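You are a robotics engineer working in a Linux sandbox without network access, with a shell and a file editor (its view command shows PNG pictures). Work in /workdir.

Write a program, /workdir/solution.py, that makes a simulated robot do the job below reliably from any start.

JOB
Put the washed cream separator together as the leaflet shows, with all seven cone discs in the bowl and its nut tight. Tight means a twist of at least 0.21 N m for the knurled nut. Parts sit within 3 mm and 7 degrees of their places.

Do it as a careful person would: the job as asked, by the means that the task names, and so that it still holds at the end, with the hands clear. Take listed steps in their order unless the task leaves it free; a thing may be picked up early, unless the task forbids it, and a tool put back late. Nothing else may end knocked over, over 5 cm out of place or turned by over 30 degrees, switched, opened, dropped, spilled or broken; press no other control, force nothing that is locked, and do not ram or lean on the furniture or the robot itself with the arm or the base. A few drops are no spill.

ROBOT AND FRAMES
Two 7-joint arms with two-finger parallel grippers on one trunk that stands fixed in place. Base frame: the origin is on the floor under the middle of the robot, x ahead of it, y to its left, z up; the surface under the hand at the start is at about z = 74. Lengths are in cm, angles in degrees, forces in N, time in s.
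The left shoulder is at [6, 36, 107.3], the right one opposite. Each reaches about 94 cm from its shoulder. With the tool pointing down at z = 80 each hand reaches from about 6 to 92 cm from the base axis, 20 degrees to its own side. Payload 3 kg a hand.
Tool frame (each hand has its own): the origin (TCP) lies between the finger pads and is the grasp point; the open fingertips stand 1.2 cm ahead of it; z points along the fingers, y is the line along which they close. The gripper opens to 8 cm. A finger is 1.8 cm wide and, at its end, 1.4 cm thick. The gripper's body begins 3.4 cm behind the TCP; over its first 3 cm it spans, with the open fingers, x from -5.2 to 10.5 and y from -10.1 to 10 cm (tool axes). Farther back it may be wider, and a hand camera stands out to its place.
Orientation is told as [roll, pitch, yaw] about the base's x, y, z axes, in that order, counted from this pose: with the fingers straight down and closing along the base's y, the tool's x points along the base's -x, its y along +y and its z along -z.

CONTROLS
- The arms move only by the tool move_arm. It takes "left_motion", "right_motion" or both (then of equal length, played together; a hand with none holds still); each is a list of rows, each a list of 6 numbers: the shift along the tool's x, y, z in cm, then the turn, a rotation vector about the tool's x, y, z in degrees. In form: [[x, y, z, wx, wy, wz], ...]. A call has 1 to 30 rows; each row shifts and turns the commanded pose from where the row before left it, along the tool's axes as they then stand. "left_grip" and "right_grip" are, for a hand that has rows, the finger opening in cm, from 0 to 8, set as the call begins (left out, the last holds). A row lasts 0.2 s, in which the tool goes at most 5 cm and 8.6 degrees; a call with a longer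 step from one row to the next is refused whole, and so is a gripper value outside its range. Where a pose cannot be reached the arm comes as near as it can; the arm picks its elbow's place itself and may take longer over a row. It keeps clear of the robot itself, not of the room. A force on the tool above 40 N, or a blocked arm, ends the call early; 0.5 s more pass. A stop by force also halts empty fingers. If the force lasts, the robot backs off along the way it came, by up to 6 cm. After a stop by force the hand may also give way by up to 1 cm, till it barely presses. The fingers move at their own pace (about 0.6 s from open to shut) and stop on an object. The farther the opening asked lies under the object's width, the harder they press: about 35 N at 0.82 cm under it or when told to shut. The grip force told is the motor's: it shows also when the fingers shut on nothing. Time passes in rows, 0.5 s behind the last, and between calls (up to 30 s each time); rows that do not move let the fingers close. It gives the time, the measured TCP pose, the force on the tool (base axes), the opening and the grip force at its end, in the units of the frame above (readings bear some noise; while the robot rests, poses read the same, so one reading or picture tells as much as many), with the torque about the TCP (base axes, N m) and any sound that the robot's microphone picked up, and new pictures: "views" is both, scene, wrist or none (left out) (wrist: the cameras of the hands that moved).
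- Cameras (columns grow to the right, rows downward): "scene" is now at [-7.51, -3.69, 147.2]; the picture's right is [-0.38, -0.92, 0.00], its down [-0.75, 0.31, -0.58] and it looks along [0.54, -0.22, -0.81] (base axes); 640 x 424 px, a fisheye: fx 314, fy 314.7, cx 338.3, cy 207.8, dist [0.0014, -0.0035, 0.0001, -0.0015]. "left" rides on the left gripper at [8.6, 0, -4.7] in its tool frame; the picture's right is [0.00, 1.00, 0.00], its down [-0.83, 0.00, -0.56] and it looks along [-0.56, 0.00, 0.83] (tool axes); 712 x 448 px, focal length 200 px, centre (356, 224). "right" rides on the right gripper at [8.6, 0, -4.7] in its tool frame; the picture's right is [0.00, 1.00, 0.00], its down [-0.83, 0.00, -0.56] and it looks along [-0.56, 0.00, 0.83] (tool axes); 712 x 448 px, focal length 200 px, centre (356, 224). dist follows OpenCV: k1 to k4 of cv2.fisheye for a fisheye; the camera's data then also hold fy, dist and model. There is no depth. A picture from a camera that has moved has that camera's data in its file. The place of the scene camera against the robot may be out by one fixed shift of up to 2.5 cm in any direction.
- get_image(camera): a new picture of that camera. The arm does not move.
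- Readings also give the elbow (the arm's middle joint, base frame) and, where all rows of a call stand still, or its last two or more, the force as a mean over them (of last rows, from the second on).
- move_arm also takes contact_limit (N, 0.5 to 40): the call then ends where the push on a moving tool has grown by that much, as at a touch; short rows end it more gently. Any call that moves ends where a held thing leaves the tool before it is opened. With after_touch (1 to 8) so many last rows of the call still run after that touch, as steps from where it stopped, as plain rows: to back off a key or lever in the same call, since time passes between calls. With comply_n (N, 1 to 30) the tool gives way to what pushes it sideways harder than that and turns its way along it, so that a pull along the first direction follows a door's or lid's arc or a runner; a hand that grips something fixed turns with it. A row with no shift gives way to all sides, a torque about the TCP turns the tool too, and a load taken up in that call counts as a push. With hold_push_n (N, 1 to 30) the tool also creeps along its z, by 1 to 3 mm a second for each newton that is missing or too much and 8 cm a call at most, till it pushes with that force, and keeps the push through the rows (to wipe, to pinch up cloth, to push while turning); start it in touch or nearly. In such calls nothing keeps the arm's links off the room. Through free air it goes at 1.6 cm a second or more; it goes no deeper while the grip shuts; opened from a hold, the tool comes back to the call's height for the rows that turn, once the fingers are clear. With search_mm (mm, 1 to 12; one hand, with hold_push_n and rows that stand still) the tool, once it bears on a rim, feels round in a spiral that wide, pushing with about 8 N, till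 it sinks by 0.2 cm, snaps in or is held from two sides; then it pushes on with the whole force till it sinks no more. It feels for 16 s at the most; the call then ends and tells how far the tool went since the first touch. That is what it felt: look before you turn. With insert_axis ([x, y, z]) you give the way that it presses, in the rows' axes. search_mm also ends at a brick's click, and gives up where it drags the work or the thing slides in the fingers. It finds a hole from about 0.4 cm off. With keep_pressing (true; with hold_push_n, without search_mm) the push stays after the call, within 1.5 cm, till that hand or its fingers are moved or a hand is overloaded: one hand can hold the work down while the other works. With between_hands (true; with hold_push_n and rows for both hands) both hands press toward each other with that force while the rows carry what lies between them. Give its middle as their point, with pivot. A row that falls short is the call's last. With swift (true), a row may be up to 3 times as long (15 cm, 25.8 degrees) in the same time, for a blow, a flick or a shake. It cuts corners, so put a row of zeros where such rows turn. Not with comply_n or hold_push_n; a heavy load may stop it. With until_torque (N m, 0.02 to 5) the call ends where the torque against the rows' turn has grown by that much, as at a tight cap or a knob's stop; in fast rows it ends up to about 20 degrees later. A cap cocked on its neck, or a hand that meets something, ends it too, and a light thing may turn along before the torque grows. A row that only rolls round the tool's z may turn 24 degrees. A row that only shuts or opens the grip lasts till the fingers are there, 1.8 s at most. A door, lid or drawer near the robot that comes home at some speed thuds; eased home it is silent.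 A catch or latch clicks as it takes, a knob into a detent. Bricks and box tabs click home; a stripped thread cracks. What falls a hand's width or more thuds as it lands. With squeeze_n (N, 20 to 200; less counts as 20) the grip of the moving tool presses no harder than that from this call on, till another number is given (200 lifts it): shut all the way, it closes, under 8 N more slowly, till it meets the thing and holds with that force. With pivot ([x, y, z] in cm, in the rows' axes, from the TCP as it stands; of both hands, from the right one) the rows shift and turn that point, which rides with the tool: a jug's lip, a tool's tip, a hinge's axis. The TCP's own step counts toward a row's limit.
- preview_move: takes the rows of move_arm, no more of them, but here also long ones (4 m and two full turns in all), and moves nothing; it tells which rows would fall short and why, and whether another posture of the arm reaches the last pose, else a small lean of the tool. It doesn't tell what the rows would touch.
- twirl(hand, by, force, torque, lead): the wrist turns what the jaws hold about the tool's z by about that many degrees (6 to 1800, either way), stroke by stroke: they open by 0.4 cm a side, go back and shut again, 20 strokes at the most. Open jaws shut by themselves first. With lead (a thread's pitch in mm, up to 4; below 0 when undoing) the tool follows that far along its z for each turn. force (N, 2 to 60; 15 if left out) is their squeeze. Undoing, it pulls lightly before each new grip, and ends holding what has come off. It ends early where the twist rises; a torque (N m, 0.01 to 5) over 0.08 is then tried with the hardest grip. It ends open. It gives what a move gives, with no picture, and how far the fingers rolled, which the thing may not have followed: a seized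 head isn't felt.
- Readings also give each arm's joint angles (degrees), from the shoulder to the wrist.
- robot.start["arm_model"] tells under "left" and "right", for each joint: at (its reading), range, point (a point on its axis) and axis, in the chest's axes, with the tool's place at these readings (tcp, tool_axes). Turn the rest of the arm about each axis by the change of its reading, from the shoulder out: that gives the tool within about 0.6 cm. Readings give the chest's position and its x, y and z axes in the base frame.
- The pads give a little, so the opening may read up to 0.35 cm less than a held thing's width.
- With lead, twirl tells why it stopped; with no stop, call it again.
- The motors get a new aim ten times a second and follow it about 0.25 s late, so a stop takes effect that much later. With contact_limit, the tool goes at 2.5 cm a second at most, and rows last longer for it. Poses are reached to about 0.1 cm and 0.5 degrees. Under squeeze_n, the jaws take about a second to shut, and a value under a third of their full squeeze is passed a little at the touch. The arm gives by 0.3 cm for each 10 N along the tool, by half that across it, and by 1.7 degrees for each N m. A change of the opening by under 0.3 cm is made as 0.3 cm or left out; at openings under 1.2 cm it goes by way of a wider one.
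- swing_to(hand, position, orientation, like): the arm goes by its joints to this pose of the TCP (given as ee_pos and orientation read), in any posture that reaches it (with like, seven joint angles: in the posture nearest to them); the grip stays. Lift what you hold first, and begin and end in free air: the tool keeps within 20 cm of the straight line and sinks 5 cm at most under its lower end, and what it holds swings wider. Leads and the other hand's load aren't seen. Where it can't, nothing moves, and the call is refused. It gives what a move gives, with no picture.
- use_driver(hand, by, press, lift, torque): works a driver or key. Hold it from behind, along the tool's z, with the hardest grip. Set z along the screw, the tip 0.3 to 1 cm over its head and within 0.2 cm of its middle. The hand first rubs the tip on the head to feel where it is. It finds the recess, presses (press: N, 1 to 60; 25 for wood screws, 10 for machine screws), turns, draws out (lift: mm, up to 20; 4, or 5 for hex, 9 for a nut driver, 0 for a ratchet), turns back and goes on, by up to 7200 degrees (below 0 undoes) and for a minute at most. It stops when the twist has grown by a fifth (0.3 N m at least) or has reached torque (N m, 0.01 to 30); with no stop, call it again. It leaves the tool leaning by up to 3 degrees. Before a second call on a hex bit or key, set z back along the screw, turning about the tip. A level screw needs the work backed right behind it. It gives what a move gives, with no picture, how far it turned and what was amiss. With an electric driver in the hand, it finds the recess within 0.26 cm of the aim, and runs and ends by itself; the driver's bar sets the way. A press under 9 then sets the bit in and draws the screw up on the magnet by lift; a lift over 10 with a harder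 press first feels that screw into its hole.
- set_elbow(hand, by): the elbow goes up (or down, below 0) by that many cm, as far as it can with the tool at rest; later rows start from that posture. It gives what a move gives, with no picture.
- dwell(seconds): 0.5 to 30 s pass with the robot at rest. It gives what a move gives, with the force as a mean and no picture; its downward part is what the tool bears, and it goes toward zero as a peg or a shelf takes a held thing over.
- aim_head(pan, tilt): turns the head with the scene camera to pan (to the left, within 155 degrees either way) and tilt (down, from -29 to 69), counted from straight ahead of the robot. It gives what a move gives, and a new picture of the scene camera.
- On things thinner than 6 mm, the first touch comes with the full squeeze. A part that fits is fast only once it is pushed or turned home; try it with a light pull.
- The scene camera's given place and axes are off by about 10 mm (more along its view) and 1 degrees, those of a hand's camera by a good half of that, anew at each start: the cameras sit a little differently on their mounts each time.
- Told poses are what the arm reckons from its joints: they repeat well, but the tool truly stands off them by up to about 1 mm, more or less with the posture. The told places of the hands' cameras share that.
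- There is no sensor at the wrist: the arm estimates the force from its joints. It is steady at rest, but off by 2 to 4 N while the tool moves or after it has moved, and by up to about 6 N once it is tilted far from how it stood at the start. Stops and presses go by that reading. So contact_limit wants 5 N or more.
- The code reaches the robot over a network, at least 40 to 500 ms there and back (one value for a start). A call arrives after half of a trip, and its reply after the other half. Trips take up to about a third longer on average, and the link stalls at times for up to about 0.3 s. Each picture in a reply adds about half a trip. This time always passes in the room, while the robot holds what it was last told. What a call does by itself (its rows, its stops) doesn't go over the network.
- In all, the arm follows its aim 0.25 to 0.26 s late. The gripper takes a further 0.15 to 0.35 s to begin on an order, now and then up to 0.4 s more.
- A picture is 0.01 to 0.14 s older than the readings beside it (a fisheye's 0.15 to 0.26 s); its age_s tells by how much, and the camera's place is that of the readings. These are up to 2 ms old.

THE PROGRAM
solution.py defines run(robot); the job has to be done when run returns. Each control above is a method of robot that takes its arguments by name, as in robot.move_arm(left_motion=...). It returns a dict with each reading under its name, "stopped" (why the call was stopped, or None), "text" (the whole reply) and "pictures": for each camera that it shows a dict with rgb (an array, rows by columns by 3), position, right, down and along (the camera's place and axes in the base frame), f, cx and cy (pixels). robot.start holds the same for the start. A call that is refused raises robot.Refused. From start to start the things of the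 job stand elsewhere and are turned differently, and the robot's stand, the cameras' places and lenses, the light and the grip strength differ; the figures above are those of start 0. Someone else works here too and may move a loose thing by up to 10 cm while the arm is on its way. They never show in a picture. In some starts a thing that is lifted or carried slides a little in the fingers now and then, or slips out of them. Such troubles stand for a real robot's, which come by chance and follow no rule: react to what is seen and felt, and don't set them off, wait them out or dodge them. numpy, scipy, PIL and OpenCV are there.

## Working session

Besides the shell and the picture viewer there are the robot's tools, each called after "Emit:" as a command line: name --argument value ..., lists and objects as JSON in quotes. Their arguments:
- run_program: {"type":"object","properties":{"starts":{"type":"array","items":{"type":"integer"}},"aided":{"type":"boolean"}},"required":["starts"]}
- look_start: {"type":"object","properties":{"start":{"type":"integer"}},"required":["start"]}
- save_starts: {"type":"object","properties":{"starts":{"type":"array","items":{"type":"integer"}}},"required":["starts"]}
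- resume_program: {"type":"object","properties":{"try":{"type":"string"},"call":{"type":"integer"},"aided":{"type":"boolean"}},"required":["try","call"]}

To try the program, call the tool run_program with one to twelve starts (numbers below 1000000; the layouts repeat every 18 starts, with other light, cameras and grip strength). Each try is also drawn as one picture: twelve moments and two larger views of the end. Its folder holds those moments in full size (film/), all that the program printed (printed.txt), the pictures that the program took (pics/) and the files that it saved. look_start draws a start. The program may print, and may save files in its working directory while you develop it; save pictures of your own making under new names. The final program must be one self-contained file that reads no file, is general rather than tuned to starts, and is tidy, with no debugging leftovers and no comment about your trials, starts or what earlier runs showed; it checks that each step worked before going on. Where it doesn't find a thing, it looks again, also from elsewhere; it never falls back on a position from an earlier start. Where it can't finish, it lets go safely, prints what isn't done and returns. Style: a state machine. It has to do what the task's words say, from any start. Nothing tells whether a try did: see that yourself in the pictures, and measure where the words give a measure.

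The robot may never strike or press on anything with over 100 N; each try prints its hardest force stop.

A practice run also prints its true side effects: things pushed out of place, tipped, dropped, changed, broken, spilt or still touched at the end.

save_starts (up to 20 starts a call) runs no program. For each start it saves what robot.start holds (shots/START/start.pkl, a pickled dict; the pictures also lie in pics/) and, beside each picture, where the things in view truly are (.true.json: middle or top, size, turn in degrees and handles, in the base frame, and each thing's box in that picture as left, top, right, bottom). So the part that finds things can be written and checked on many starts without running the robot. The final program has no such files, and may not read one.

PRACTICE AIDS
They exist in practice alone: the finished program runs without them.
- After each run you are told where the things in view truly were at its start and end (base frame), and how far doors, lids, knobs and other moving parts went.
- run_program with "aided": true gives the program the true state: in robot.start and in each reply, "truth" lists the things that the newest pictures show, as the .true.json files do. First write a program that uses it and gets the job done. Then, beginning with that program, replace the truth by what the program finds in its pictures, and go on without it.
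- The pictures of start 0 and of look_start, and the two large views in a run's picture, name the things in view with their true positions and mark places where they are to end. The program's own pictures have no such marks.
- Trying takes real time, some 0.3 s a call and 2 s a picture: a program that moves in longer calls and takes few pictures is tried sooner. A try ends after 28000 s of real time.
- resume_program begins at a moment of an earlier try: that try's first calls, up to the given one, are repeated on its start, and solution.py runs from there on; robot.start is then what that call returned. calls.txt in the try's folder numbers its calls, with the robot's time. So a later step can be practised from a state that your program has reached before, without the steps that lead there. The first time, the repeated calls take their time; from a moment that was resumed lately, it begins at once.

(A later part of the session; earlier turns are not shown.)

View /workdir/pics/m.png

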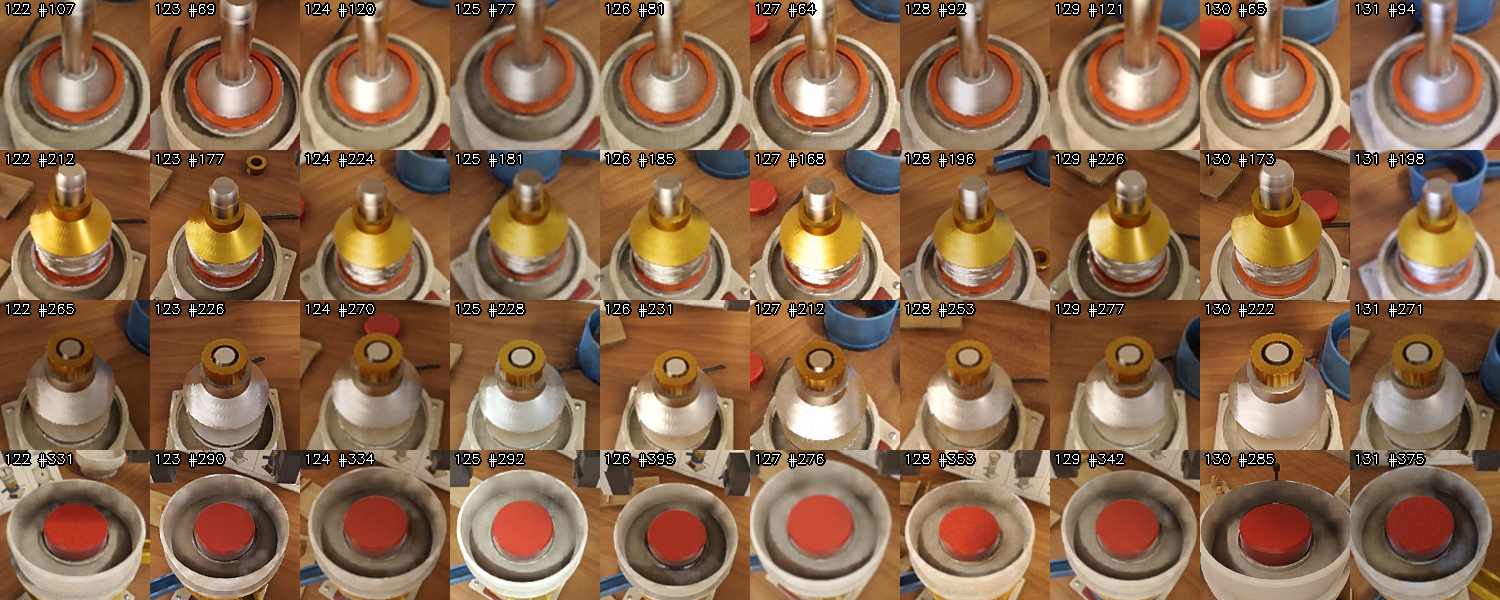

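View /workdir/pics/e.png

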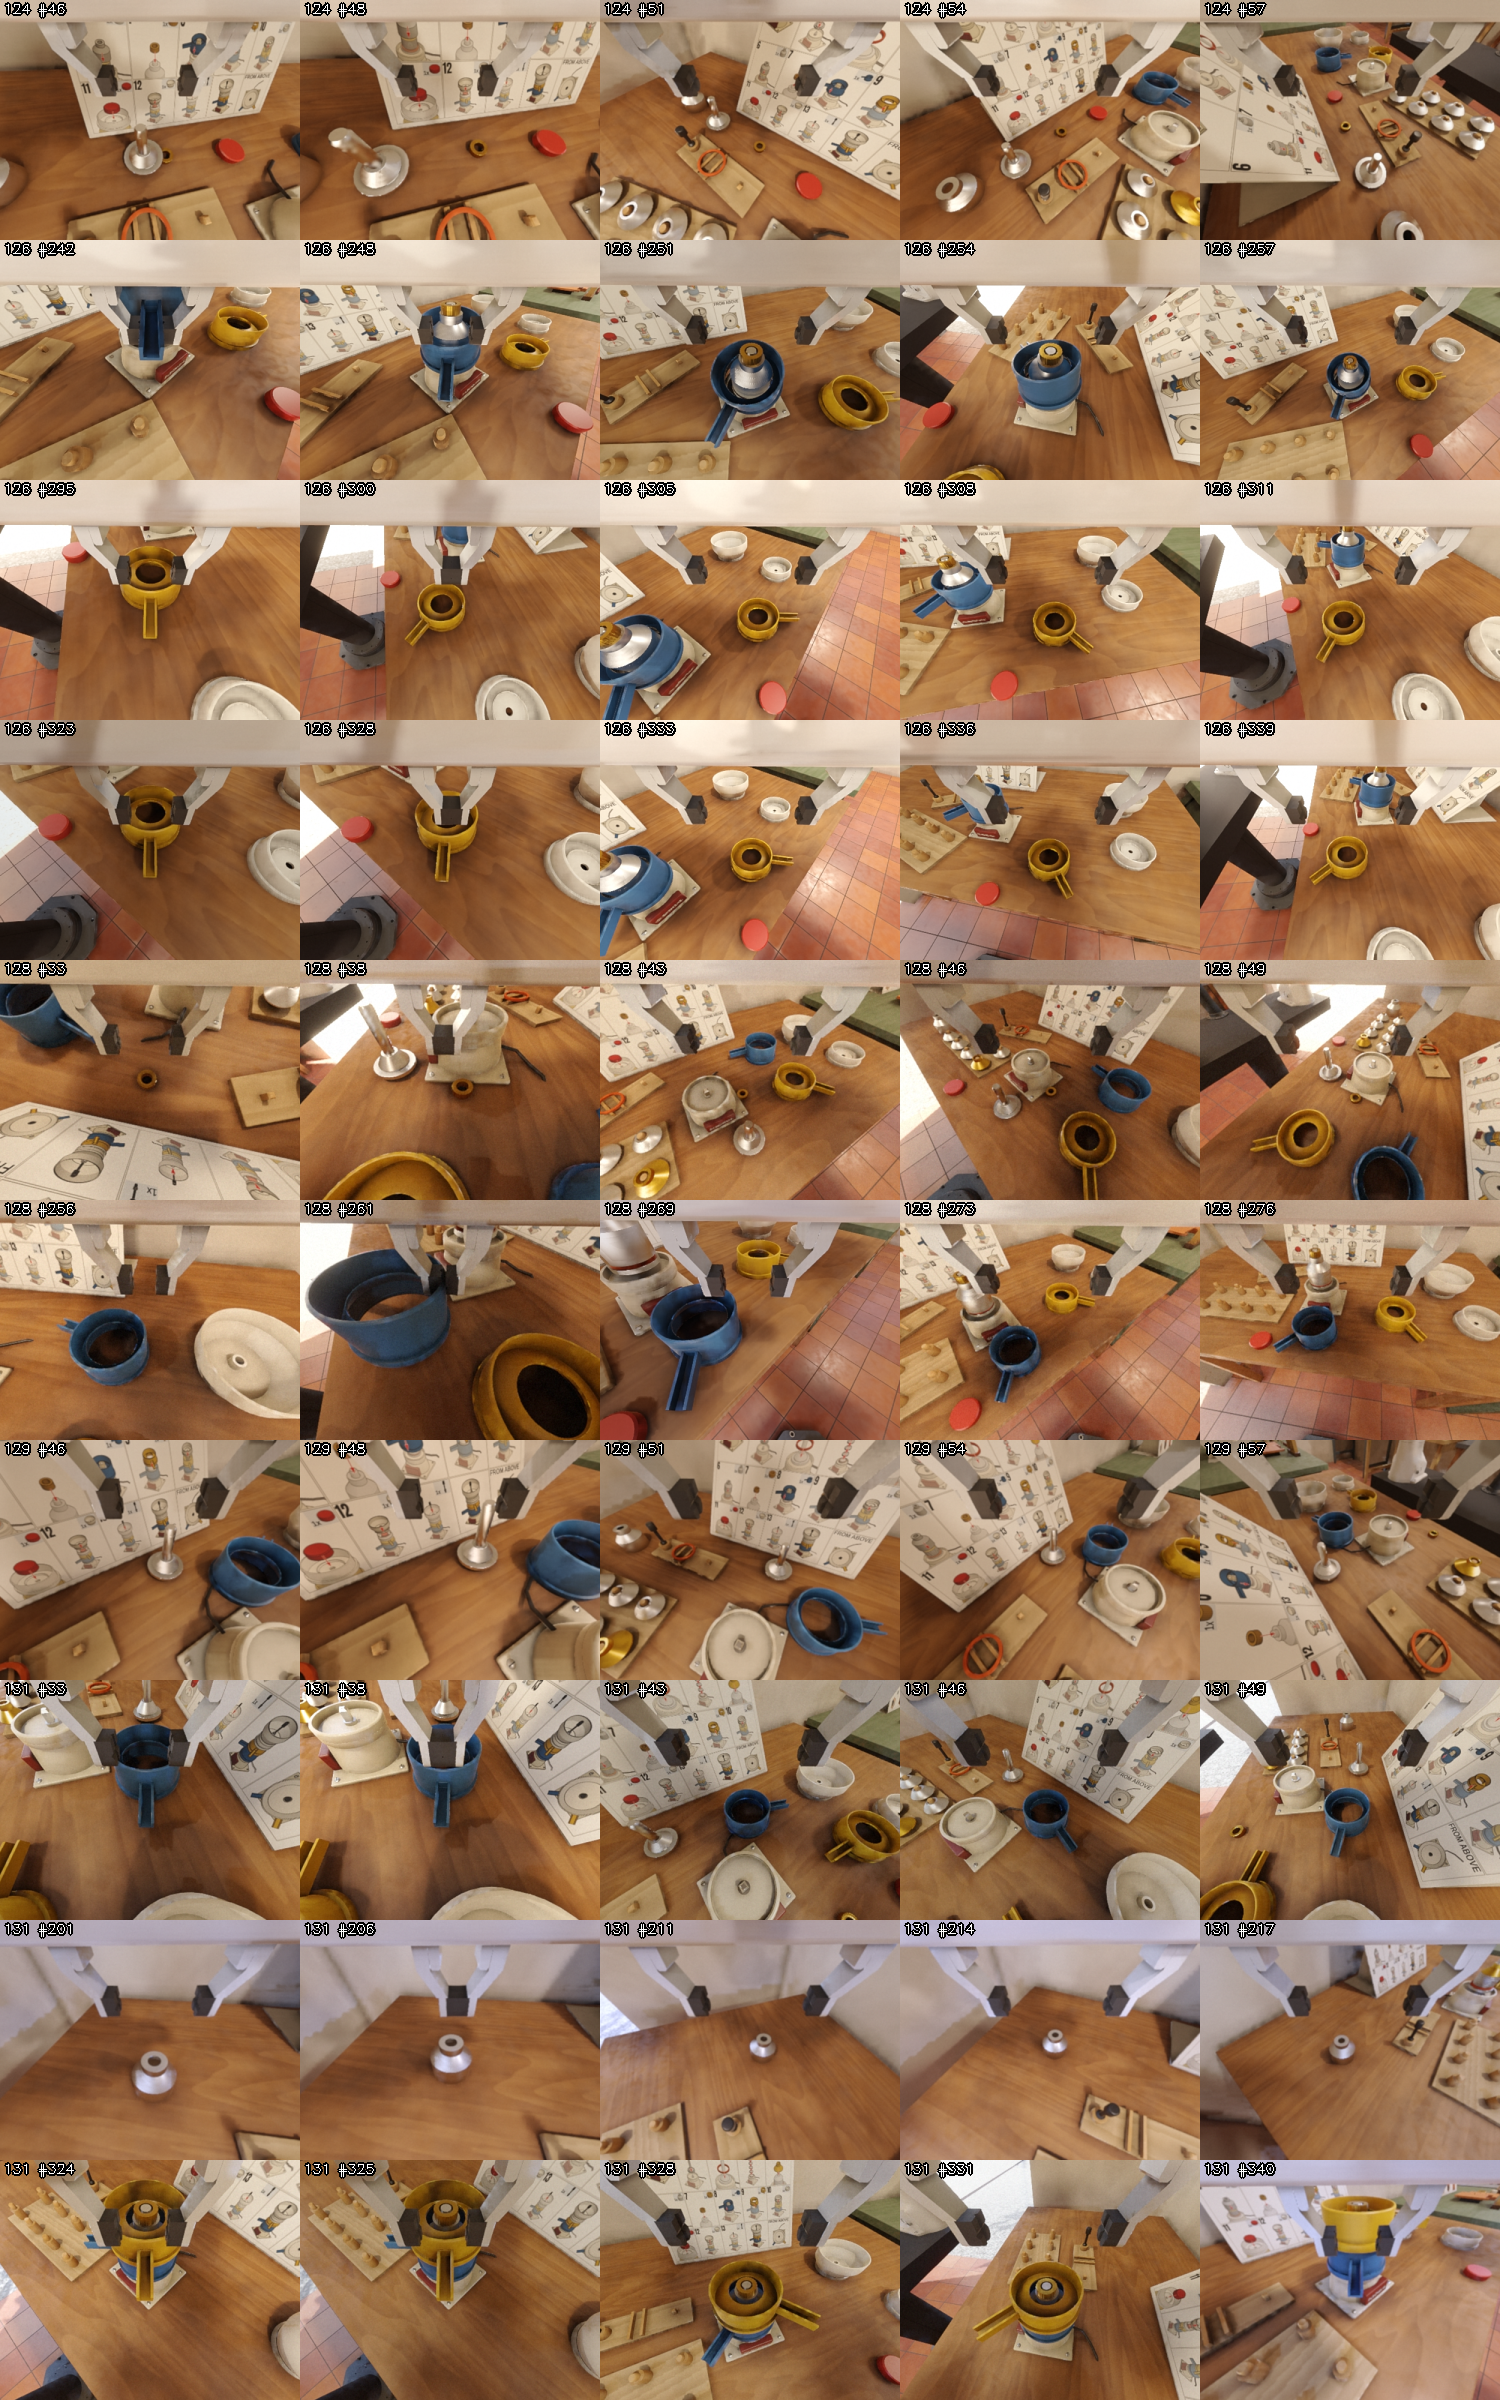

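```bash
cd /workdir && wc -l src/* && cat build.sh && cat src/g_*.py
```

```text
   128 src/a_geometry.py
   194 src/b_shapes.py
   331 src/c_vision.py
   377 src/d_scene.py
   375 src/e_plan.py
   184 src/f_arms.py
   595 src/g_job.py
  2184 total
#!/bin/bash
cd /workdir; cat src/[a-z]_*.py > solution.py; [ "$1" = final ] || cat dev/hook.py $2 >> solution.py; python3 -c "import solution"
# ---------------------------------------------------------------------------- the job

NAMES = {"base": "bowl base", "ring": "rubber ring", "disc": "cone disc", "neck": "necked disc",
         "hood": "bowl hood", "nut": "knurled nut", "milk": "milk spout", "cream": "cream spout",
         "chamber": "float chamber", "float": "float", "vat": "milk vat", "stopper": "stopper"}
# How far above its seat a part begins to go onto what carries it.
ENTRY = {"base": 1.5, "milk": 0.7, "cream": 0.7, "chamber": 0.7, "float": 0.4, "vat": 0.7,
         "stopper": 1.55}
NUT_THREAD, NUT_LEAD_MM, NUT_TORQUE = 0.85, 1.5, 0.21
# Level shifts, in the tool's axes, by which a part feels for its seat.
DABS = sorted(lattice(span(0.26, 0.13), span(0.14, 0.14), [0]), key=lambda shift: abs(shift).sum())
SHAKE = [[x, 0, z, 0, 0, 0] for x, z in ((0, 0), (0, 0), (0.3, -0.6), (-0.6, 0), (0.3, 0.6))]
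MOST_ATTEMPTS = 12


class GiveUp(Exception):
    """The job can't go on."""


def is_seated(thing, seat):
    """Whether a thing is seen at a seat, well within what the job allows."""
    miss = thing.pose.p - seat.p
    turned = abs(wrap(thing.pose.yaw - seat.yaw)) if thing.kind in SPOUT_YAW else 0
    sure = 1.6 * SEEN if thing.kind == "ring" else SEEN
    return (thing.score > sure and abs(miss[2]) < 0.25 and max(thing.pose.tilt, turned) < 4.5
            and length(miss[:2]) < (0.22 if thing.kind == "float" else 0.4))


class Job:
    """The state machine: each state is a method that returns the next one."""

    def __init__(self, robot):
        self.scene = Scene()
        self.arms = Arms(robot, self.scene)
        self.hand = HANDS[0]
        self.part = self.plan = self.hold = None
        self.holding = self.nut_tight = self.sees_vat = False
        self.tried, self.set_aside, self.looked_again = [], [], []

    @property
    def step(self):
        return len(self.scene.stack)

    @property
    def seat(self):
        return self.scene.seat(self.step)

    @property
    def tool(self):
        return self.arms.tool(self.hand)

    def run(self):
        state = self.survey
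        try:
            while state:
                state = state()
        except (GiveUp, self.arms.robot.Refused) as reason:
            self.give_up(reason)

    # ------------------------------------------------------------------ finding everything

    def survey(self):
        """State: look over the table, calibrate the cameras by the drive and find everything."""
        arms, scene = self.arms, self.scene
        views = [arms.view(hand, arms.reading) for hand in HANDS]
        for tour in TOURS:
            views += arms.look_over_table(*tour)
            if not scene.drive and scene.find_drive(views):
                views += self.look_round_drive(views)
            if scene.drive and scene.find_parts(views):
                for _ in range(2):
                    scene.calibrate(views)
                scene.find_furniture(views)
                return self.choose
        raise GiveUp("not found: " + ", ".join(NAMES[kind] for kind in scene.missing()))

    def look_round_drive(self, views):
        """Views of the drive from all sides, which tell how the cameras sit on the hands."""
        arms, scene, close = self.arms, self.scene, []
        for hand in HANDS:
            for yaw in np.array([50, -30, -110, -190]) * SIDE[hand]:
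                close += arms.look_at(hand, scene.drive.pose(5 * UP), [23], yaw)
        for own in by_camera(views + close):
            scene.drive = Thing("drive", find_mount(own, scene.drive))
            adjust(own, [scene.drive], (4, 3, 2), offsets=[own[0].mount, scene.drive.offset])
        scene.calibrate(views + close)
        return close

    # ------------------------------------------------------------------ taking a part

    def choose(self):
        """State: choose the part to move next, and how."""
        if self.step == len(STEPS):
            return self.finish
        for self.part, self.plan in self.options():
            if self.reachable(self.plan):
                self.count_attempt(self.plan.hand, self.plan.pick)
                return self.approach
        self.part = self.loose_parts(self.step)[0]
        if self.step in self.looked_again:
            raise GiveUp(f"there is no way to take the {NAMES[self.part.kind]}")
        self.looked_again.append(self.step)
        return self.find

    def count_attempt(self, hand, pose):
        self.hand = hand
        self.tried.append(pose)
        if len(self.tried) > MOST_ATTEMPTS:
            raise GiveUp(f"the {NAMES[self.part.kind]} would not go into its place")

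    def options(self):
        """Parts with their plans: first those that the growing stack would shut in."""
        scene = self.scene
        for step in range(self.step + 1, len(STEPS)):
            for part in self.loose_parts(step):
                beside = length(part.pose.p - scene.drive.pose.p) < 24
                if beside and part.kind not in (*RACK_HEIGHT, *self.set_aside):
                    self.set_aside.append(part.kind)
                    planner = Planner(scene, part)
                    if planner.cost_at_step(step, part.pose) > AWKWARD:
                        yield from ((part, plan) for plan in planner.detours(step)[:6])
        parts = self.loose_parts(self.step)
        parts = [part for part in parts if scene.on_stack(part.pose)] or parts
        direct = [(part, plan) for part in parts
                  for plan in Planner(scene, part).transfers(self.seat)]
        direct.sort(key=lambda option: self.cost_of(option[1]))
        yield from (option for option in direct[:8] if self.cost_of(option[1]) < 1.5 * AWKWARD)
        for part in parts:
            plans = sorted(Planner(scene, part).detours(self.step), key=self.cost_of)
            yield from ((part, plan) for plan in plans)
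        fallen = [part for part in parts if part.pose.tilt > FALLEN]
        yield from ((part, plan) for part in fallen for plan in Planner(scene, part).turnovers())
        yield from direct
        yield from ((part, plan) for part in fallen for plan in Planner(scene, part).relays())

    def cost_of(self, plan):
        """A plan's cost: less for the hand at work, more for a grip that has been tried."""
        tried = sum(3 * plan.pick.is_near(pose, 1.5, 6) + 2.5 * plan.pick.is_near(pose, 1.2, 181)
                    for pose in self.tried)
        return plan.cost - 2 * (plan.hand == self.hand) + tried

    def loose_parts(self, step):
        return [part for part in self.scene.loose if part.kind == STEPS[step][0]]

    def reachable(self, plan):
        arms, hand = self.arms, plan.hand
        arms.park(OTHER[hand])
        path = arms.route(hand, arms.tool(hand), plan.pick.shifted(8 * UP)) + [plan.pick] * 2
        path += arms.route(hand, plan.pick, plan.place, self.part)
        return arms.reaches(hand, path)

    def approach(self):
        """State: go over the part and see whether it and its neighbours still lie there."""
        arms, scene, plan = self.arms, self.scene, self.plan
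        if not arms.travel(self.hand, plan.pick.shifted(8 * UP), grip=plan.grip.before):
            return self.choose
        views = [arms.view(self.hand)]
        if self.part.kind == "base" or self.part.pose.tilt > 3:
            arms.feel(self.hand, plan.pick.shifted(5 * UP) @ Pose([0, 1.5, 0]))
            views.append(arms.view(self.hand))
        found = refit(views, self.part, 0.9, scene.others(self.part))
        if found.score < SEEN:
            return self.find
        self.replace_part(found)
        gone = scene.vanished(views[0], scene.loose)
        if gone and len(self.tried) < MOST_ATTEMPTS / 3:
            self.part = gone[0]
            return self.find
        return self.grasp

    def replace_part(self, part):
        self.scene.loose[self.scene.loose.index(self.part)] = part
        self.part = part

    def grasp(self):
        """State: go down round the part and grip it; beside a flat one, down to the table."""
        arms, hand, grip, part = self.arms, self.hand, self.plan.grip, self.part
        pick = part.pose @ self.plan.hold
        back = unit(UP - pick.R[2, 1] * pick.R[:, 1])
        blocked = max(0, self.scene.ground(pick.p) - lowest_tip(pick, grip.before))
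        arms.feel(hand, pick.shifted((3 + blocked) * back))
        if blocked:
            arms.feel(hand, pick.shifted((0.4 + blocked) * back))
            short = arms.feel(hand, pick.shifted((blocked - 0.4) * back), 5, step=0.1) - 0.4
        else:
            short = arms.feel(hand, pick)
            if short > 0.25:
                short = arms.feel(hand, pick)
        if short < 0.45:
            squeeze = 25 if part.kind in ("disc", "neck", "float") else 200
            arms.fingers(hand, 2.6 if grip.style == "inside" else 0, squeeze_n=squeeze)
            self.hold = part.pose.inverse() @ self.tool
            self.holding = self.feels_part()
            if self.holding:
                return self.carry
            arms.fingers(hand, grip.before)
        arms.rise(hand, 8)
        return self.choose if len(self.tried) < 2 else self.find

    def feels_part(self):
        """Whether the opening fits the part; a thin wall feels much like nothing at all."""
        return abs(self.arms.opening(self.hand) - self.plan.grip.width) < 0.4

    # ------------------------------------------------------------------ putting it in place

    def goal(self):
        """Where the part in hand has to end, turned as it hangs now unless it is a spout."""
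        goal = self.seat if self.scene.on_stack(self.plan.goal) else self.plan.goal
        if self.part.kind in SPOUT_YAW:
            return goal
        return goal @ Pose(R=spin((goal.inverse() @ self.plan.place @ self.hold.inverse()).yaw))

    def held_pose(self):
        return self.tool @ self.hold.inverse()

    def foot(self):
        return self.held_pose().p[2]

    def carry(self):
        """State: bring the part over its place and measure how it sits in the fingers."""
        top = self.plan.goal.p[2] + (2 if self.part.kind == "stopper" else 1)
        if self.scene.on_stack(self.plan.goal):
            top = max([TABLE + 7.5] + [t.pose.p[2] + t.shape.height for t in self.scene.stack])
        for _ in range(3):
            over = self.goal().at_height(top + 1.5) @ self.hold
            arrived = self.arms.travel(self.hand, over, self.part)
            if not self.measure_hold():
                return self.lost
            if arrived:
                return self.lower if self.scene.on_stack(self.plan.goal) else self.set_by
        return self.put_down

    def measure_hold(self):
        """Measure the part in the fingers, against the stack; tells whether it is there."""
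        arms, scene, tool = self.arms, self.scene, self.tool
        self.replace_part(Thing(self.part.kind, self.held_pose()))
        if self.plan.tips:
            return self.feels_part()
        view = arms.view(self.hand)
        if scene.on_stack(self.part.pose):
            scene.register(view)
            if self.part.kind == "stopper":
                self.sees_vat = scene.refit_top(view)
        held = refit_held([view], self.part, tool, scene.others(self.part))
        felt = self.feels_part() and arms.opening(self.hand) > 0.06
        if held.score > (SEEN / 2 if felt else SEEN) and self.feels_part():
            self.hold = held.pose.inverse() @ tool
            self.replace_part(held)
            return True
        return felt

    def set_by(self):
        """State: lower the part onto a spot beside the stack."""
        arms, hand, goal = self.arms, self.hand, self.goal()
        arms.go(hand, goal.at_height(self.foot()) @ self.hold, step=1)
        if self.plan.goal is not self.scene.holder or not self.dab(DABS, 0.6):
            arms.feel(hand, goal.shifted(-0.4 * UP) @ self.hold, step=0.3)
        if self.plan.tips:
            self.tip_over()
        return self.release

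    def tip_over(self):
        """Press the part's edge on the table and swing it over that edge, between the pads."""
        tool, pose = self.tool, self.held_pose()
        edge = self.part.shape.lowest(pose)
        axis = -np.sign(tool.R[:, 1] @ lean(pose.R[:, 2])) * tool.R[:, 1]
        ahead, path = self.plan.grip.depth * UP, []
        for angle in np.linspace(0, pose.tilt - 40, 25):
            pinch = edge + turn(angle * axis) @ (tool(ahead) - edge) - 0.18 * UP
            path.append(Pose(pinch, turn(-angle / 3 * axis) @ tool.R) @ Pose(-ahead))
        self.arms.follow(self.hand, path, contact_limit=22)

    def lower(self):
        """State: lower the part into its place, by touch; measure again if it won't go in."""
        for _ in range(3):
            done = self.set_on() if self.part.kind in ENTRY else self.thread_on()
            if done or not self.feels_part():
                return self.release
            self.arms.rise(self.hand, 1.5)
            if not self.measure_hold():
                return self.lost
        return self.put_down

    def thread_on(self):
        """Lower a part of the bowl over the post, as far as the hand can follow it."""
        arms, hand, kind = self.arms, self.hand, self.part.kind
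        arms.feel(hand, self.goal().at_height(POST_TOP + 0.6) @ self.hold)
        end = release_pose(kind, self.goal().shifted(-0.5 * UP), self.hold)
        arms.feel(hand, end @ self.hold, step=0.2 if kind == "nut" else 0.5)
        return self.foot() < max(self.seat.p[2], end.p[2]) + (0.2 if kind == "nut" else 0.3)

    def set_on(self):
        """Lower a part to just over its seat, measure it once more and set it home."""
        arms, hand, kind = self.arms, self.hand, self.part.kind
        if self.foot() > self.seat.p[2] + ENTRY[kind] + 2.5:
            arms.go(hand, self.goal().at_height(self.foot()) @ self.hold, step=1)
            arms.feel(hand, self.goal().shifted((ENTRY[kind] + 1.2) * UP) @ self.hold)
            if not self.measure_hold():
                return False
        if kind == "stopper":
            entered = self.sees_vat and self.dab(DABS, 1.3) and self.sees_in_outlet(0.6, 1.4)
            return entered and self.push_stopper()
        if kind == "base":
            return self.dab(NO_SHIFT, 0.3) or self.turn_onto_spindle()
        if kind == "float":
            return self.dab(DABS[:7], 0.3, depth=-0.12)
        return self.dab(DABS[:7], 0.25, forces=(6, 10))

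    def dab(self, shifts, height, forces=(6,), depth=0.4):
        """Touch down at spots round the goal; tells whether the part sank to a height over it."""
        arms, hand = self.arms, self.hand
        for shift in shifts @ spin(yaw_of(self.tool)).T:
            aim = self.goal().shifted(shift)
            above = aim.shifted((ENTRY[self.part.kind] + 0.4) * UP)
            if self.foot() < above.p[2]:
                arms.rise(hand, above.p[2] - self.foot())
            arms.feel(hand, above @ self.hold)
            for force in forces:
                arms.feel(hand, aim.shifted(-depth * UP) @ self.hold, force, step=0.15)
                if self.foot() < aim.p[2] + height:
                    return True
        return False

    def sees_in_outlet(self, aside, height):
        """Whether the stopper's tip is seen no farther than this beside and over its seat."""
        held = self.measure_hold()
        miss = self.held_pose().p - self.seat.p
        return held and self.sees_vat and length(miss[:2]) < aside and miss[2] < height

    def push_stopper(self):
        """Push the stopper into the outlet and centre the vat by it; tells whether it has taken."""
        self.arms.feel(self.hand, self.tool.shifted(-2.4 * UP), 31, step=0.1)
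        if not self.sees_in_outlet(1.1, 0.95):
            return False
        vat = self.scene.stack[-1].pose
        aside = (vat.p - self.scene.drive.pose.p) * [1, 1, 0]
        if length(aside) > 0.12:
            shift = -min(0.2, length(aside) - 0.03) * unit(aside)
            self.arms.go(self.hand, self.tool.shifted(shift), step=0.05)
            self.scene.stack[-1] = Thing("vat", vat.shifted(shift))
        return True

    def turn_onto_spindle(self):
        """Turn the bowl base under a light push until its square socket drops on."""
        arms, hand = self.arms, self.hand
        for change in [6] * 8 + [-6] * 16:
            tool, axis = self.tool, Pose(self.held_pose().p)
            path = [axis @ Pose(R=spin(change * share)) @ axis.inverse() @ tool
                    for share in (1 / 3, 2 / 3, 1, 1)]
            arms.follow(hand, path, hold_push_n=6, insert_axis=(-tool.R[2]).tolist())
            if self.foot() < self.seat.p[2] + 0.8:
                arms.feel(hand, self.tool.shifted(-1.2 * UP), 9, step=0.2)
                break
        return self.foot() < self.seat.p[2] + 0.3

    def let_go(self):
        """Work the fingers until their opening shows them free, and lift the hand clear."""
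        arms, hand, grip = self.arms, self.hand, self.plan.grip
        opening = grip.after
        if grip.style == "inside":
            opening = 3.2 if self.scene.on_stack(self.tool) and self.shed_ring() else 1.3
        for _ in range(3):
            if abs(arms.fingers(hand, opening) - opening) < 0.25 and not arms.reading["stopped"]:
                break
        self.holding = False
        arms.rise(hand, 6, grip=opening)

    def shed_ring(self):
        """Shake the ring off beside the post, else go above the post; tells whether it is off."""
        for rows in ([STILL] * 3, SHAKE, SHAKE):
            self.arms.send(self.hand, rows, self.plan.grip.after)
            if self.arms.fingers(self.hand, 3.2) > 2.95:
                return True
        self.arms.go(self.hand, self.tool.at_height(POST_TOP + 1.6), step=1)
        return False

    def release(self):
        """State: open the fingers and lift the hand clear."""
        self.replace_part(Thing(self.part.kind, self.goal()))
        self.let_go()
        if self.scene.on_stack(self.plan.goal):
            return self.check
        return self.choose if self.plan.goal.tilt < 3 else self.find

    def views_of(self, thing):
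        """Ever more views of a thing on the stack: from where the hand is, then from two sides."""
        arms, views = self.arms, []
        for yaw in (None, 20, -100):
            for view in ([arms.view(self.hand)] if yaw is None else
                         arms.look_at(self.hand, thing.middle, [19, 23], yaw * SIDE[self.hand])):
                self.scene.register(view)
                views.append(view)
                yield views

    def look_at_seat(self, seat):
        """The part as it is seen at a seat; if in doubt, from other sides too."""
        expected = found = Thing(self.part.kind, seat)
        for views in self.views_of(expected):
            found = refit_seated(views, expected, self.scene.others(self.part))
            if is_seated(found, seat):
                break
        return found

    def check(self):
        """State: see whether the part sits in its place."""
        found = self.look_at_seat(self.seat)
        if not is_seated(found, self.seat):
            return self.find
        self.replace_part(found)
        return self.tighten if found.kind == "nut" else self.accept

    def accept(self):
        """State: count the part as one of the stack."""
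        kind, seat = self.part.kind, self.seat
        if kind in CASINGS:
            seat = Pose(self.part.pose.at_height(seat.p[2]).p, seat.R)
        self.scene.loose.remove(self.part)
        self.scene.stack.append(Thing(kind, seat.shifted(-NUT_THREAD * (kind == "nut") * UP)))
        self.tried = []
        return self.inspect

    def inspect(self):
        """State: see that the later parts haven't turned the spouts."""
        casings = [thing for thing in self.scene.stack if thing.kind in CASINGS]
        if len(casings) < 2:
            return self.choose
        for views in self.views_of(casings[-1]):
            turns = [spout_turn(views, casings[i], casings[i + 1:]) for i in range(2)]
            if all(abs(angle) < 5 for angle in turns):
                break
        for spout, angle in zip(casings, turns):
            if abs(angle) >= 5:
                self.part, seat = spout, spout.pose
                spout.pose = seat @ Pose(R=spin(angle))
                self.turn_spout(seat)
                spout.pose = seat
                return self.inspect
        return self.choose

    def turn_spout(self, seat):
        """Turn a spout of the stack back to its seat, by the end of its channel."""
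        start = self.part.pose
        grip = GRIPS[self.part.kind][0]._replace(radius=9.7, depth=0.2, width=1.9)
        plans = Planner(self.scene, self.part, [grip]).transfers(seat)
        yaws = wrap(seat.yaw - start.yaw) * np.linspace(0, 1, 25)
        if not self.guide(plans, [start @ Pose(R=spin(yaw)) for yaw in yaws]):
            raise GiveUp(f"the {NAMES[self.part.kind]} is turned out of its place")

    def guide(self, plans, poses):
        """Lead the part through poses in a loose grip; tells whether any plan was in reach."""
        arms = self.arms
        plan = next(filter(self.reachable, sorted(plans, key=self.cost_of)), None)
        if not plan:
            return False
        self.count_attempt(plan.hand, plan.pick)
        arms.travel(plan.hand, plan.pick @ Pose(-6 * UP), grip=plan.grip.before)
        if arms.feel(plan.hand, plan.pick) < 0.45:
            arms.fingers(plan.hand, plan.grip.width)
            arms.follow(plan.hand, [pose @ plan.hold for pose in poses], contact_limit=8)
            arms.fingers(plan.hand, plan.grip.after)
        arms.go(plan.hand, self.tool @ Pose(-6 * UP), step=2)
        return True

    # ------------------------------------------------------------------ the nut

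    def tighten(self):
        """State: screw the nut down until the wrist feels the torque, and see that it is down."""
        arms, home = self.arms, self.seat.shifted(-NUT_THREAD * UP)
        self.replace_part(Thing("nut", self.seat))
        for self.plan in Planner(self.scene, self.part).transfers(self.seat, [0]):
            if self.reachable(self.plan):
                break
        self.count_attempt(self.plan.hand, self.plan.pick)
        arms.travel(self.hand, self.plan.pick.shifted(3 * UP), grip=self.plan.grip.before)
        arms.feel(self.hand, self.plan.pick.shifted(2 * UP))
        self.nut_tight = any(self.screw(home, rounds) for rounds in (3, 1))
        arms.rise(self.hand, 6)
        if not is_seated(self.look_at_seat(home), home):
            return self.find
        return self.accept if self.nut_tight or len(self.tried) > 2 else self.tighten

    def screw(self, home, rounds):
        """Run the nut down, then turn it with the hardest grip; tells whether it was felt tight."""
        arms, hand, tight = self.arms, self.hand, False
        while rounds and not tight:
            arms.feel(hand, Pose(home.p + 1.9 * UP, attitude(yaw_of(self.tool))))
            tight = arms.twirl(hand, by=850, force=35, torque=1.5 * NUT_TORQUE, lead=NUT_LEAD_MM)
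            rounds -= 1
        for _ in range(4):
            arms.rise(hand, 2)
            arms.turn_to(hand, Pose(home.p + 3.5 * UP, self.plan.pick.R))
            arms.feel(hand, Pose(home.p + 1.5 * UP, self.plan.pick.R))
            if arms.try_twist(hand, 2 * NUT_TORQUE, self.plan.grip) > 1.1 * NUT_TORQUE or tight:
                return True
        return False

    # ------------------------------------------------------------------ when things go wrong

    def put_down(self):
        """State: choose a free spot for the part in hand, so as to take it afresh."""
        arms, hand = self.arms, self.hand
        self.count_attempt(hand, self.plan.pick)
        for plan in Planner(self.scene, self.part).set_downs(self.plan, self.hold):
            if arms.reaches(hand, arms.route(hand, self.tool, plan.place, self.part)):
                self.plan = plan
                return self.carry
        raise GiveUp(f"there is no free spot for the {NAMES[self.part.kind]}")

    def lost(self):
        """State: the part has left the fingers."""
        self.let_go()
        return self.find

    def find(self):
        """State: look for a part that is not where it was believed to be."""
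        arms, scene, kind = self.arms, self.scene, self.part.kind
        scene.loose.remove(self.part)
        spot = self.part.pose.at_height(TABLE + 2).p
        hints = [Thing(kind, self.seat).middle] if scene.on_stack(self.part.pose) else []
        nearby = arms.look_round((hints + [spot])[0], [30, 36])
        for tour in (None, *TOURS):
            views = nearby + (arms.look_over_table(*tour) if tour else [])
            area = scene.table_area() if tour else [(x - 18, x + 18) for x in spot[:2]]
            for middle in itertools.chain(hints, scene.sightings(views, kind, area)):
                close = nearest_views(arms.look_round(middle, [20, 24, 30]) + views, middle, 3)
                self.part = fit_anyhow(close, kind, middle, scene.things)
                if len(close) > 1 and self.part.score > 1.25 * SEEN and not scene.knows(self.part):
                    scene.loose.append(self.part)
                    return self.judge
        raise GiveUp(f"the {NAMES[kind]} is not to be found")

    def judge(self):
        """State: decide what to do with a part that has been found again."""
        part = self.part
        if part.kind != STEPS[self.step][0]:
            return self.choose
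        if is_seated(part, self.seat):
            return self.tighten if part.kind == "nut" else self.accept
        aside, above = length((part.pose.p - self.seat.p)[:2]), part.pose.p[2] - self.seat.p[2]
        if part.kind == "nut" and aside < 0.4 and above < 0:
            return self.tighten
        if part.kind in THREADED and aside < 2 and part.pose.tilt < 50:
            return self.recentre if part.kind == "ring" and aside > 0.5 else self.press
        if part.kind == "stopper" and aside < 0.4 and part.pose.tilt < 12:
            return self.press
        return self.choose

    def recentre(self):
        """State: lift a ring that hangs askew on the base's cone, and let it drop on the axis."""
        lifted = self.part.pose.shifted(1.1 * UP)
        inward = (self.seat.p - self.part.middle) * [1, 1, 0]
        poses = [lifted.shifted(share * inward) for share in np.linspace(0, 1, 8)]
        plans = Planner(self.scene, self.part, [RING_PINCH]).shifts(poses[-1])
        return self.check if self.guide(plans, poses) else self.press

    def press(self):
        """State: with shut fingers, press down a part that has stuck above its seat."""
        arms, stopper = self.arms, self.part.kind == "stopper"
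        for hand, pose in Planner(self.scene, self.part).presses():
            arms.park(OTHER[hand])
            if arms.reaches(hand, arms.route(hand, arms.tool(hand), pose)):
                self.count_attempt(hand, pose)
                depth = self.part.pose.p[2] - self.seat.p[2] + 1.3
                arms.travel(hand, pose.shifted(5 * UP), grip=0)
                arms.feel(hand, pose.shifted(0.7 * UP))
                arms.feel(hand, pose.shifted(-depth * UP), 32 if stopper else 8, step=0.15)
                arms.rise(hand, 8, grip=5)
                return self.check
        return self.choose

    # ------------------------------------------------------------------ the end

    def finish(self):
        """State: take both hands away."""
        for hand in (self.hand, OTHER[self.hand]):
            self.arms.park(hand)
        if self.step == len(STEPS):
            nut = "and its nut is tight" if self.nut_tight else "but its nut was not felt tight"
            print(f"The separator is put together, {nut}.")

    def give_up(self, reason):
        """Put back what is in the hand, take the hands away and tell what is left to do."""
        with contextlib.suppress(self.arms.robot.Refused):
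            if self.holding:
                self.arms.travel(self.hand, self.plan.pick.shifted(4 * UP), self.part)
                self.arms.feel(self.hand, self.tool.at_height(TABLE))
                self.let_go()
            if self.scene.drive:
                self.finish()
        left = ", ".join(NAMES[kind] for kind, _ in STEPS[self.step:])
        print(f"Stopped: {reason}. Not done: {left}.")


def run(robot):
    Job(robot).run()
```

```bash
cd /workdir && ls runs/040_start125 runs/040_start125/film; ls runs/040_start125/pics | tail -8; cat runs/040_start125/printed.txt; df -h /workdir | tail -1; cat dev/use.py; cat dev/hook.py
```

```text
runs/040_start125:
calls.txt
film
film.png
pics
printed.txt
solution.py

runs/040_start125/film:
00_0s.png
01_31s.png
02_88s.png
03_113s.png
04_146s.png
05_187s.png
06_223s.png
07_276s.png
08_343s.png
09_519s.png
10_668s.png
11_789s.png
371_left.json
371_left.png
375_left.json
375_left.png
376_left.json
376_left.png
380_left.json
380_left.png
The separator is put together, and its nut is tight.
/dev/vda        252G  8.2G   74G  11% /
import glob,json,pickle,sys,time,os
exec(''.join(open(f).read() for f in sorted(glob.glob('/workdir/src/[a-z]_*.py'))))
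np.set_printoptions(precision=2,suppress=True,linewidth=200)
def loadpic(f):
    j=json.load(open(f[:-4]+'.json')); j['rgb']=cv2.imread(f)[...,::-1].copy(); return j
def loadview(f,m,w=8):
    p=loadpic(f); v=View(p,m,w); v.raw=p['rgb']; v.name=f; return v
KN={'bowl base':'base','rubber ring':'ring','cone disc':'disc','necked disc':'neck','bowl hood':'hood','milk spout':'milk','cream spout':'cream','float chamber':'chamber','float':'float','milk vat':'vat','vat stopper':'stopper','knurled nut':'nut','bowl nut':'nut'}
def truth(n):
    out=[]
    for t in json.load(open(f'/workdir/shots/{n%18}/pics/000_scene.true.json'))['things']:
        p=np.r_[t['centre'][:2],t['foot_top_z'][0]]
        if 'spout' in t['name']: p-=2.5*heading(t['yaw'])
        out.append(Thing(KN[t['name']],Pose(p,spin(t['yaw'])),(.1,.1,.02,.1,.1,1)))
    return out
def overlay(v,things,centre,rad,size=360,rot=True):
    u=v.project(np.array(centre)); h=rad*v.focal/v.pose.local(np.array(centre))[2]; s=size/(2*h)
    A=np.array([[-s,0,size/2+s*u[0]],[0,-s,size/2+s*u[1]]]); raw=getattr(v,'raw',None)
    raw=(v.rgb.clip(0,255).astype(np.uint8) if raw is None else raw)
    im=cv2.warpAffine(raw,A,(size,size),flags=cv2.INTER_CUBIC)
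    for t in things:
        P,_=v.edges(t.shape,t.pose); P=P[v.sees(P,[o for o in things if o is not t])]
        for q in v.project(P)@A[:,:2].T+A[:,2]:
            if 0<=q[0]<size-1 and 0<=q[1]<size-1: im[int(q[1]):int(q[1])+2,int(q[0]):int(q[0])+2]=(0,255,0)
    return im
def full(v,things=(),s=1):
    raw=getattr(v,'raw',None); im=(v.rgb.clip(0,255).astype(np.uint8) if raw is None else raw).copy()
    im[cv2.morphologyEx(v.free,cv2.MORPH_GRADIENT,np.ones((2,2),np.uint8))>0]=(0,255,255)
    im=cv2.resize(im,None,fx=s,fy=s,interpolation=cv2.INTER_CUBIC if s>=1 else cv2.INTER_AREA)
    for t in things:
        P,_=v.edges(t.shape,t.pose); P=P[v.sees(P,[o for o in things if o is not t])]
        for q in (v.project(P)+.5)*s: im[int(q[1]),int(q[0])]=(0,255,0)
    return im[::-1,::-1].copy()
def label(im,t):
    im=np.ascontiguousarray(im); cv2.putText(im,str(t),(3,13),0,.45,(0,0,0),3); cv2.putText(im,str(t),(3,13),0,.45,(255,255,255),1); return im
def sheet(ims,c,f='/workdir/pics/m.png'):
    ims=list(ims)
    while len(ims)%c: ims.append(0*ims[0])
    cv2.imwrite(f,np.vstack([np.hstack(ims[i:i+c]) for i in range(0,len(ims),c)])[...,::-1])
def section(v,xy,rmax,z0,z1,res=.02,s=None):
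    d=unit(np.r_[np.array(xy)-v.pose.p[:2],0]); s=np.array([d[1],-d[0],0]) if s is None else s
    r=np.arange(-rmax,rmax,res); z=np.arange(z1,z0,-res)
    P=np.r_[xy,0]+r[None,:,None]*s+z[:,None,None]*UP
    im=cv2.remap(v.raw,v.project(P).astype(np.float32),None,cv2.INTER_CUBIC)
    for a in range(-int(rmax),int(rmax)+1):
        for b in range(1,int(z1-z0)+1): cv2.circle(im,(int((a+rmax)/res),int((z1-z0-b)/res)),1,(0,255,0),-1)
    return im
def M1(h):
    m=Offset([.8]*6); m.value=np.array({'right':[.564,-.345,-.823,.062,-.297,.453],'left':[-.015,-.384,.156,.411,.064,-.016]}[h]); return m
def survey(n):
    M=pickle.load(open('/workdir/dev/mounts.pkl','rb')); V=[]
    for h in HANDS:
        m=Offset([.8]*6); m.value=M[n,h]; V+=[loadview(f,m) for f in sorted(glob.glob(f'/workdir/runs/01[34]_start{n}/pics/*{h}.png'))]
    return V
def ortho(V,z=74,res=.3):
    xs=np.arange(125,15,-res); ys=np.arange(90,-95,-res); P=lattice(xs,ys,[z]); best=np.zeros(len(P)); im=np.zeros((len(P),3),np.uint8)
    for v in V:
        w=v.sees(P)/length(P-v.pose.p); k=w>best; best[k]=w[k]; im[k]=sample(v.rgb,v.project(P[k]))
    im=im.reshape(len(xs),len(ys),3)
    for x in range(20,125,20):
        for y in range(-80,90,20): cv2.circle(im,(int((90-y)/res),int((125-x)/res)),3 if (x,y)==(60,0) else 1,(0,255,0),-1)
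    return im
def loadscene(n):
    d=pickle.load(open(f'/workdir/dev/scene{n%18}.pkl','rb')); S=Scene(); T=[Thing(k,Pose(p,R)) for k,p,R in d['things']]
    S.drive,S.loose=T[0],T[1:]; S.boards,S.pegs,S.furniture=([[*c[:7],-np.inf,c[-1]] for c in d[k]] for k in ('boards','pegs','furniture')); return S
def toolstr(t):
    u=Pose(R=t.R@FINGERS_DOWN); return f'{u.yaw:.0f}/{u.tilt:.0f}'
def fits(pat='*'):
    for f in sorted(glob.glob(f'/workdir/dev/fits/{pat}.pkl')): yield from pickle.load(open(f,'rb'))
def unpack(d):
    V=[]
    for p,m,dr,o in d['views']:
        M=Offset([1]*6); M.value=m; p=dict(p,rgb=cv2.imread(p['file'])[...,::-1].copy()); v=View(p,M,o); v.raw=p['rgb']; v.drift.value=dr; v.update(); V.append(v)
    T=lambda t:Thing(t[0],Pose(t[1],t[2]))
    return V,T(d['thing']),Pose(*d['tool']),[T(t) for t in d['others']],T(d['found'])
def finds(pat='*'):
    for f in sorted(glob.glob(f'/workdir/dev/finds/{pat}.pkl')): yield from pickle.load(open(f,'rb'))
def unpack2(d):
    V=[]
    for p,m,dr,o in d['views']:
        M=Offset([1]*6); M.value=m; p=dict(p,rgb=cv2.imread(p['file'])[...,::-1].copy()); v=View(p,M,o); v.raw=p['rgb']; v.drift.value=dr; v.update(); V.append(v)
    T=lambda t:Thing(t[0],Pose(t[1],t[2])); S=Scene(); S.drive=T(d['drive']); S.loose=[T(t) for t in d['loose']]; S.stack=[T(t) for t in d['stack']]; S.boards,S.pegs,S.furniture=d['fixed']; S.holder=Pose(d['holder'])
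    return V,S


# ---- development only: log and record
import pickle, time, traceback
np.set_printoptions(precision=2,suppress=True,linewidth=220)
KN={'bowl base':'base','rubber ring':'ring','cone disc':'disc','necked disc':'neck','bowl hood':'hood','milk spout':'milk','cream spout':'cream','float chamber':'chamber','float':'float','milk vat':'vat','vat stopper':'stopper','knurled nut':'nut'}
LOG=[]; REC=[]; DEV={}
def log(*a):
    LOG.append(' '.join(f'{x:.2f}' if isinstance(x,(float,np.floating)) else str(x) for x in a))
    if DEV.get('echo'): print(LOG[-1])
def strip(r):
    r=dict(r); r['pictures']={k:{a:(cv2.imencode('.png',np.asarray(b),[cv2.IMWRITE_PNG_COMPRESSION,1])[1] if a=='rgb' and False else b) for a,b in p.items() if a!='rgb'} for k,p in (r.get('pictures') or {}).items()}; return r
class Recorder:
    def __init__(s,r): s.r=r; s.start=r.start; s.Refused=r.Refused; REC.append(('start',{},strip(r.start)))
    def __getattr__(s,name):
        def f(**k):
            try: r=getattr(s.r,name)(**k)
            except s.Refused as e: REC.append((name,k,str(e))); log('  REFUSED',name,e); raise
            REC.append((name,k,strip(r)))
            if r.get('pictures'): DEV['truth']=r.get('truth',[])
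            h=k.get('hand') or ('left' if 'left_motion' in k else 'right')
            if name=='preview_move':
                if 'every row' not in r['text']: log('  preview',r['text'][:200].replace('\n',' '))
            elif name!='get_image':
                DEV['t']=r['t']; extra={a:b for a,b in r.items() if not a.startswith(('left','right','chest','head','stop')) and a not in('t','text','pictures','truth')}
                if r['stopped'] or extra: log('  #%d'%(len(REC)-1),name,np.array(r[h+'_ee_pos']),'w',r[h+'_gripper_width'],str(r['stopped']).replace('the force on the tool changed by as much as was asked','TOUCH').split('; the c')[0][-110:],extra or '')
            return r
        return f
def _err(t):
    best=None
    for x in DEV.get('truth',[]):
        if KN.get(x['name'])==t.kind:
            c=t.pose([2.5*(t.kind in SPOUT_YAW),0,t.shape.height/2]); e=c-x['centre']
            if best is None or length(e)<length(best[0]): best=(e,x['tilt'])
    return f'err {best[0]} truetilt {best[1]}' if best else ''
def _fit(name):
    f=globals()[name]
    def g(views,thing,*a,**k):
        t=f(views,thing,*a,**k)
        if DEV.get('state')!='survey':
            R=a[0].R if name=='refit_held' else np.eye(3)
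            log('  #%d'%(len(REC)-1),name,t.kind,'score',t.score,'d',(t.middle-thing.middle)@R,'rot',(turn_vector(t.pose.R@thing.pose.R.T)@R).round(1),_err(t))
            if 'fit' in DEV: DEV['fit'](name,views,thing,t)
        return t
    globals()[name]=g
for _n in ('refit','refit_held','refit_seated'): _fit(_n)
_fa=fit_anyhow
def fit_anyhow(views,kind,middle,scenery):
    t=_fa(views,kind,middle,scenery); log('  #%d'%(len(REC)-1),'anyhow',kind,len(views),'at',middle,'->',t.middle,'tilt %.0f'%t.pose.tilt,'score',t.score,_err(t)); return t
_tw=Arms.try_twist
def _tw2(s,*a):
    x=_tw(s,*a); log('  twist',x,[(r[a[0]+'_wrist_torque'][2],r[a[0]+'_orientation'][2]) for n,k,r in REC[-4:]]); return x
Arms.try_twist=_tw2
def _state(name):
    f=getattr(Job,name)
    def g(s,*a):
        DEV['state']=name; DEV['job']=s; r=f(s,*a); nxt=getattr(r,'__name__',r)
        if name=='survey' and nxt=='choose': log('survey drive',s.scene.drive.pose.p,s.scene.drive.pose.yaw,*[m.value for m in s.arms.mounts.values()])
        elif name=='choose' and nxt=='approach':
            p=s.plan; ts=lambda t:'%.0f/%.0f'%(Pose(R=t.R@FINGERS_DOWN).yaw,Pose(R=t.R@FINGERS_DOWN).tilt)
            log('STEP',s.step,s.part.kind,'try',len(s.tried),'#%d'%len(REC),'t',round(DEV['t']),'real',round(time.time()-DEV['t0']),p.hand,p.grip.style,s.part.pose.p,ts(p.pick),ts(p.place),'cost',p.cost,'' if s.scene.on_stack(p.goal) else f'ASIDE {p.goal.p}')
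        elif name in('lower','set_by') and nxt=='release': log('  foot',s.foot()-s.plan.goal.p[2],'xy',((s.tool@s.hold.inverse()).p-s.goal().p)[:2])
        elif (name,nxt) not in(('approach','grasp'),('grasp','carry'),('carry','lower'),('carry','set_by'),('release','check'),('check','accept'),('check','tighten'),('tighten','accept'),('choose','finish'),('release','choose'),('inspect','choose')): log('  !!',name,'->',nxt,'#%d'%len(REC),'w',s.arms.opening(s.hand))
        return r
    g.__name__=name; setattr(Job,name,g)
for _n in 'survey choose approach grasp carry set_by lower release check tighten lost find judge press recentre put_down inspect'.split(): _state(_n)
def run(robot):
    t=DEV['t0']=time.time(); c=time.process_time()
    try: Job(Recorder(robot)).run()
    except Exception: print(traceback.format_exc()[-900:])
    finally:
        open('log.txt','w').write('\n'.join(LOG)+'\n'); pickle.dump(REC,open('rec.pkl','wb'))
        import resource; print('MB',resource.getrusage(0).ru_maxrss//1000,'real',round(time.time()-t),'cpu',round(time.process_time()-c),' '.join(l.split()[1]+'>'+l.split()[3]+l.split()[4] for l in LOG if '!!' in l and 'find -> judge' not in l)[:420])
```

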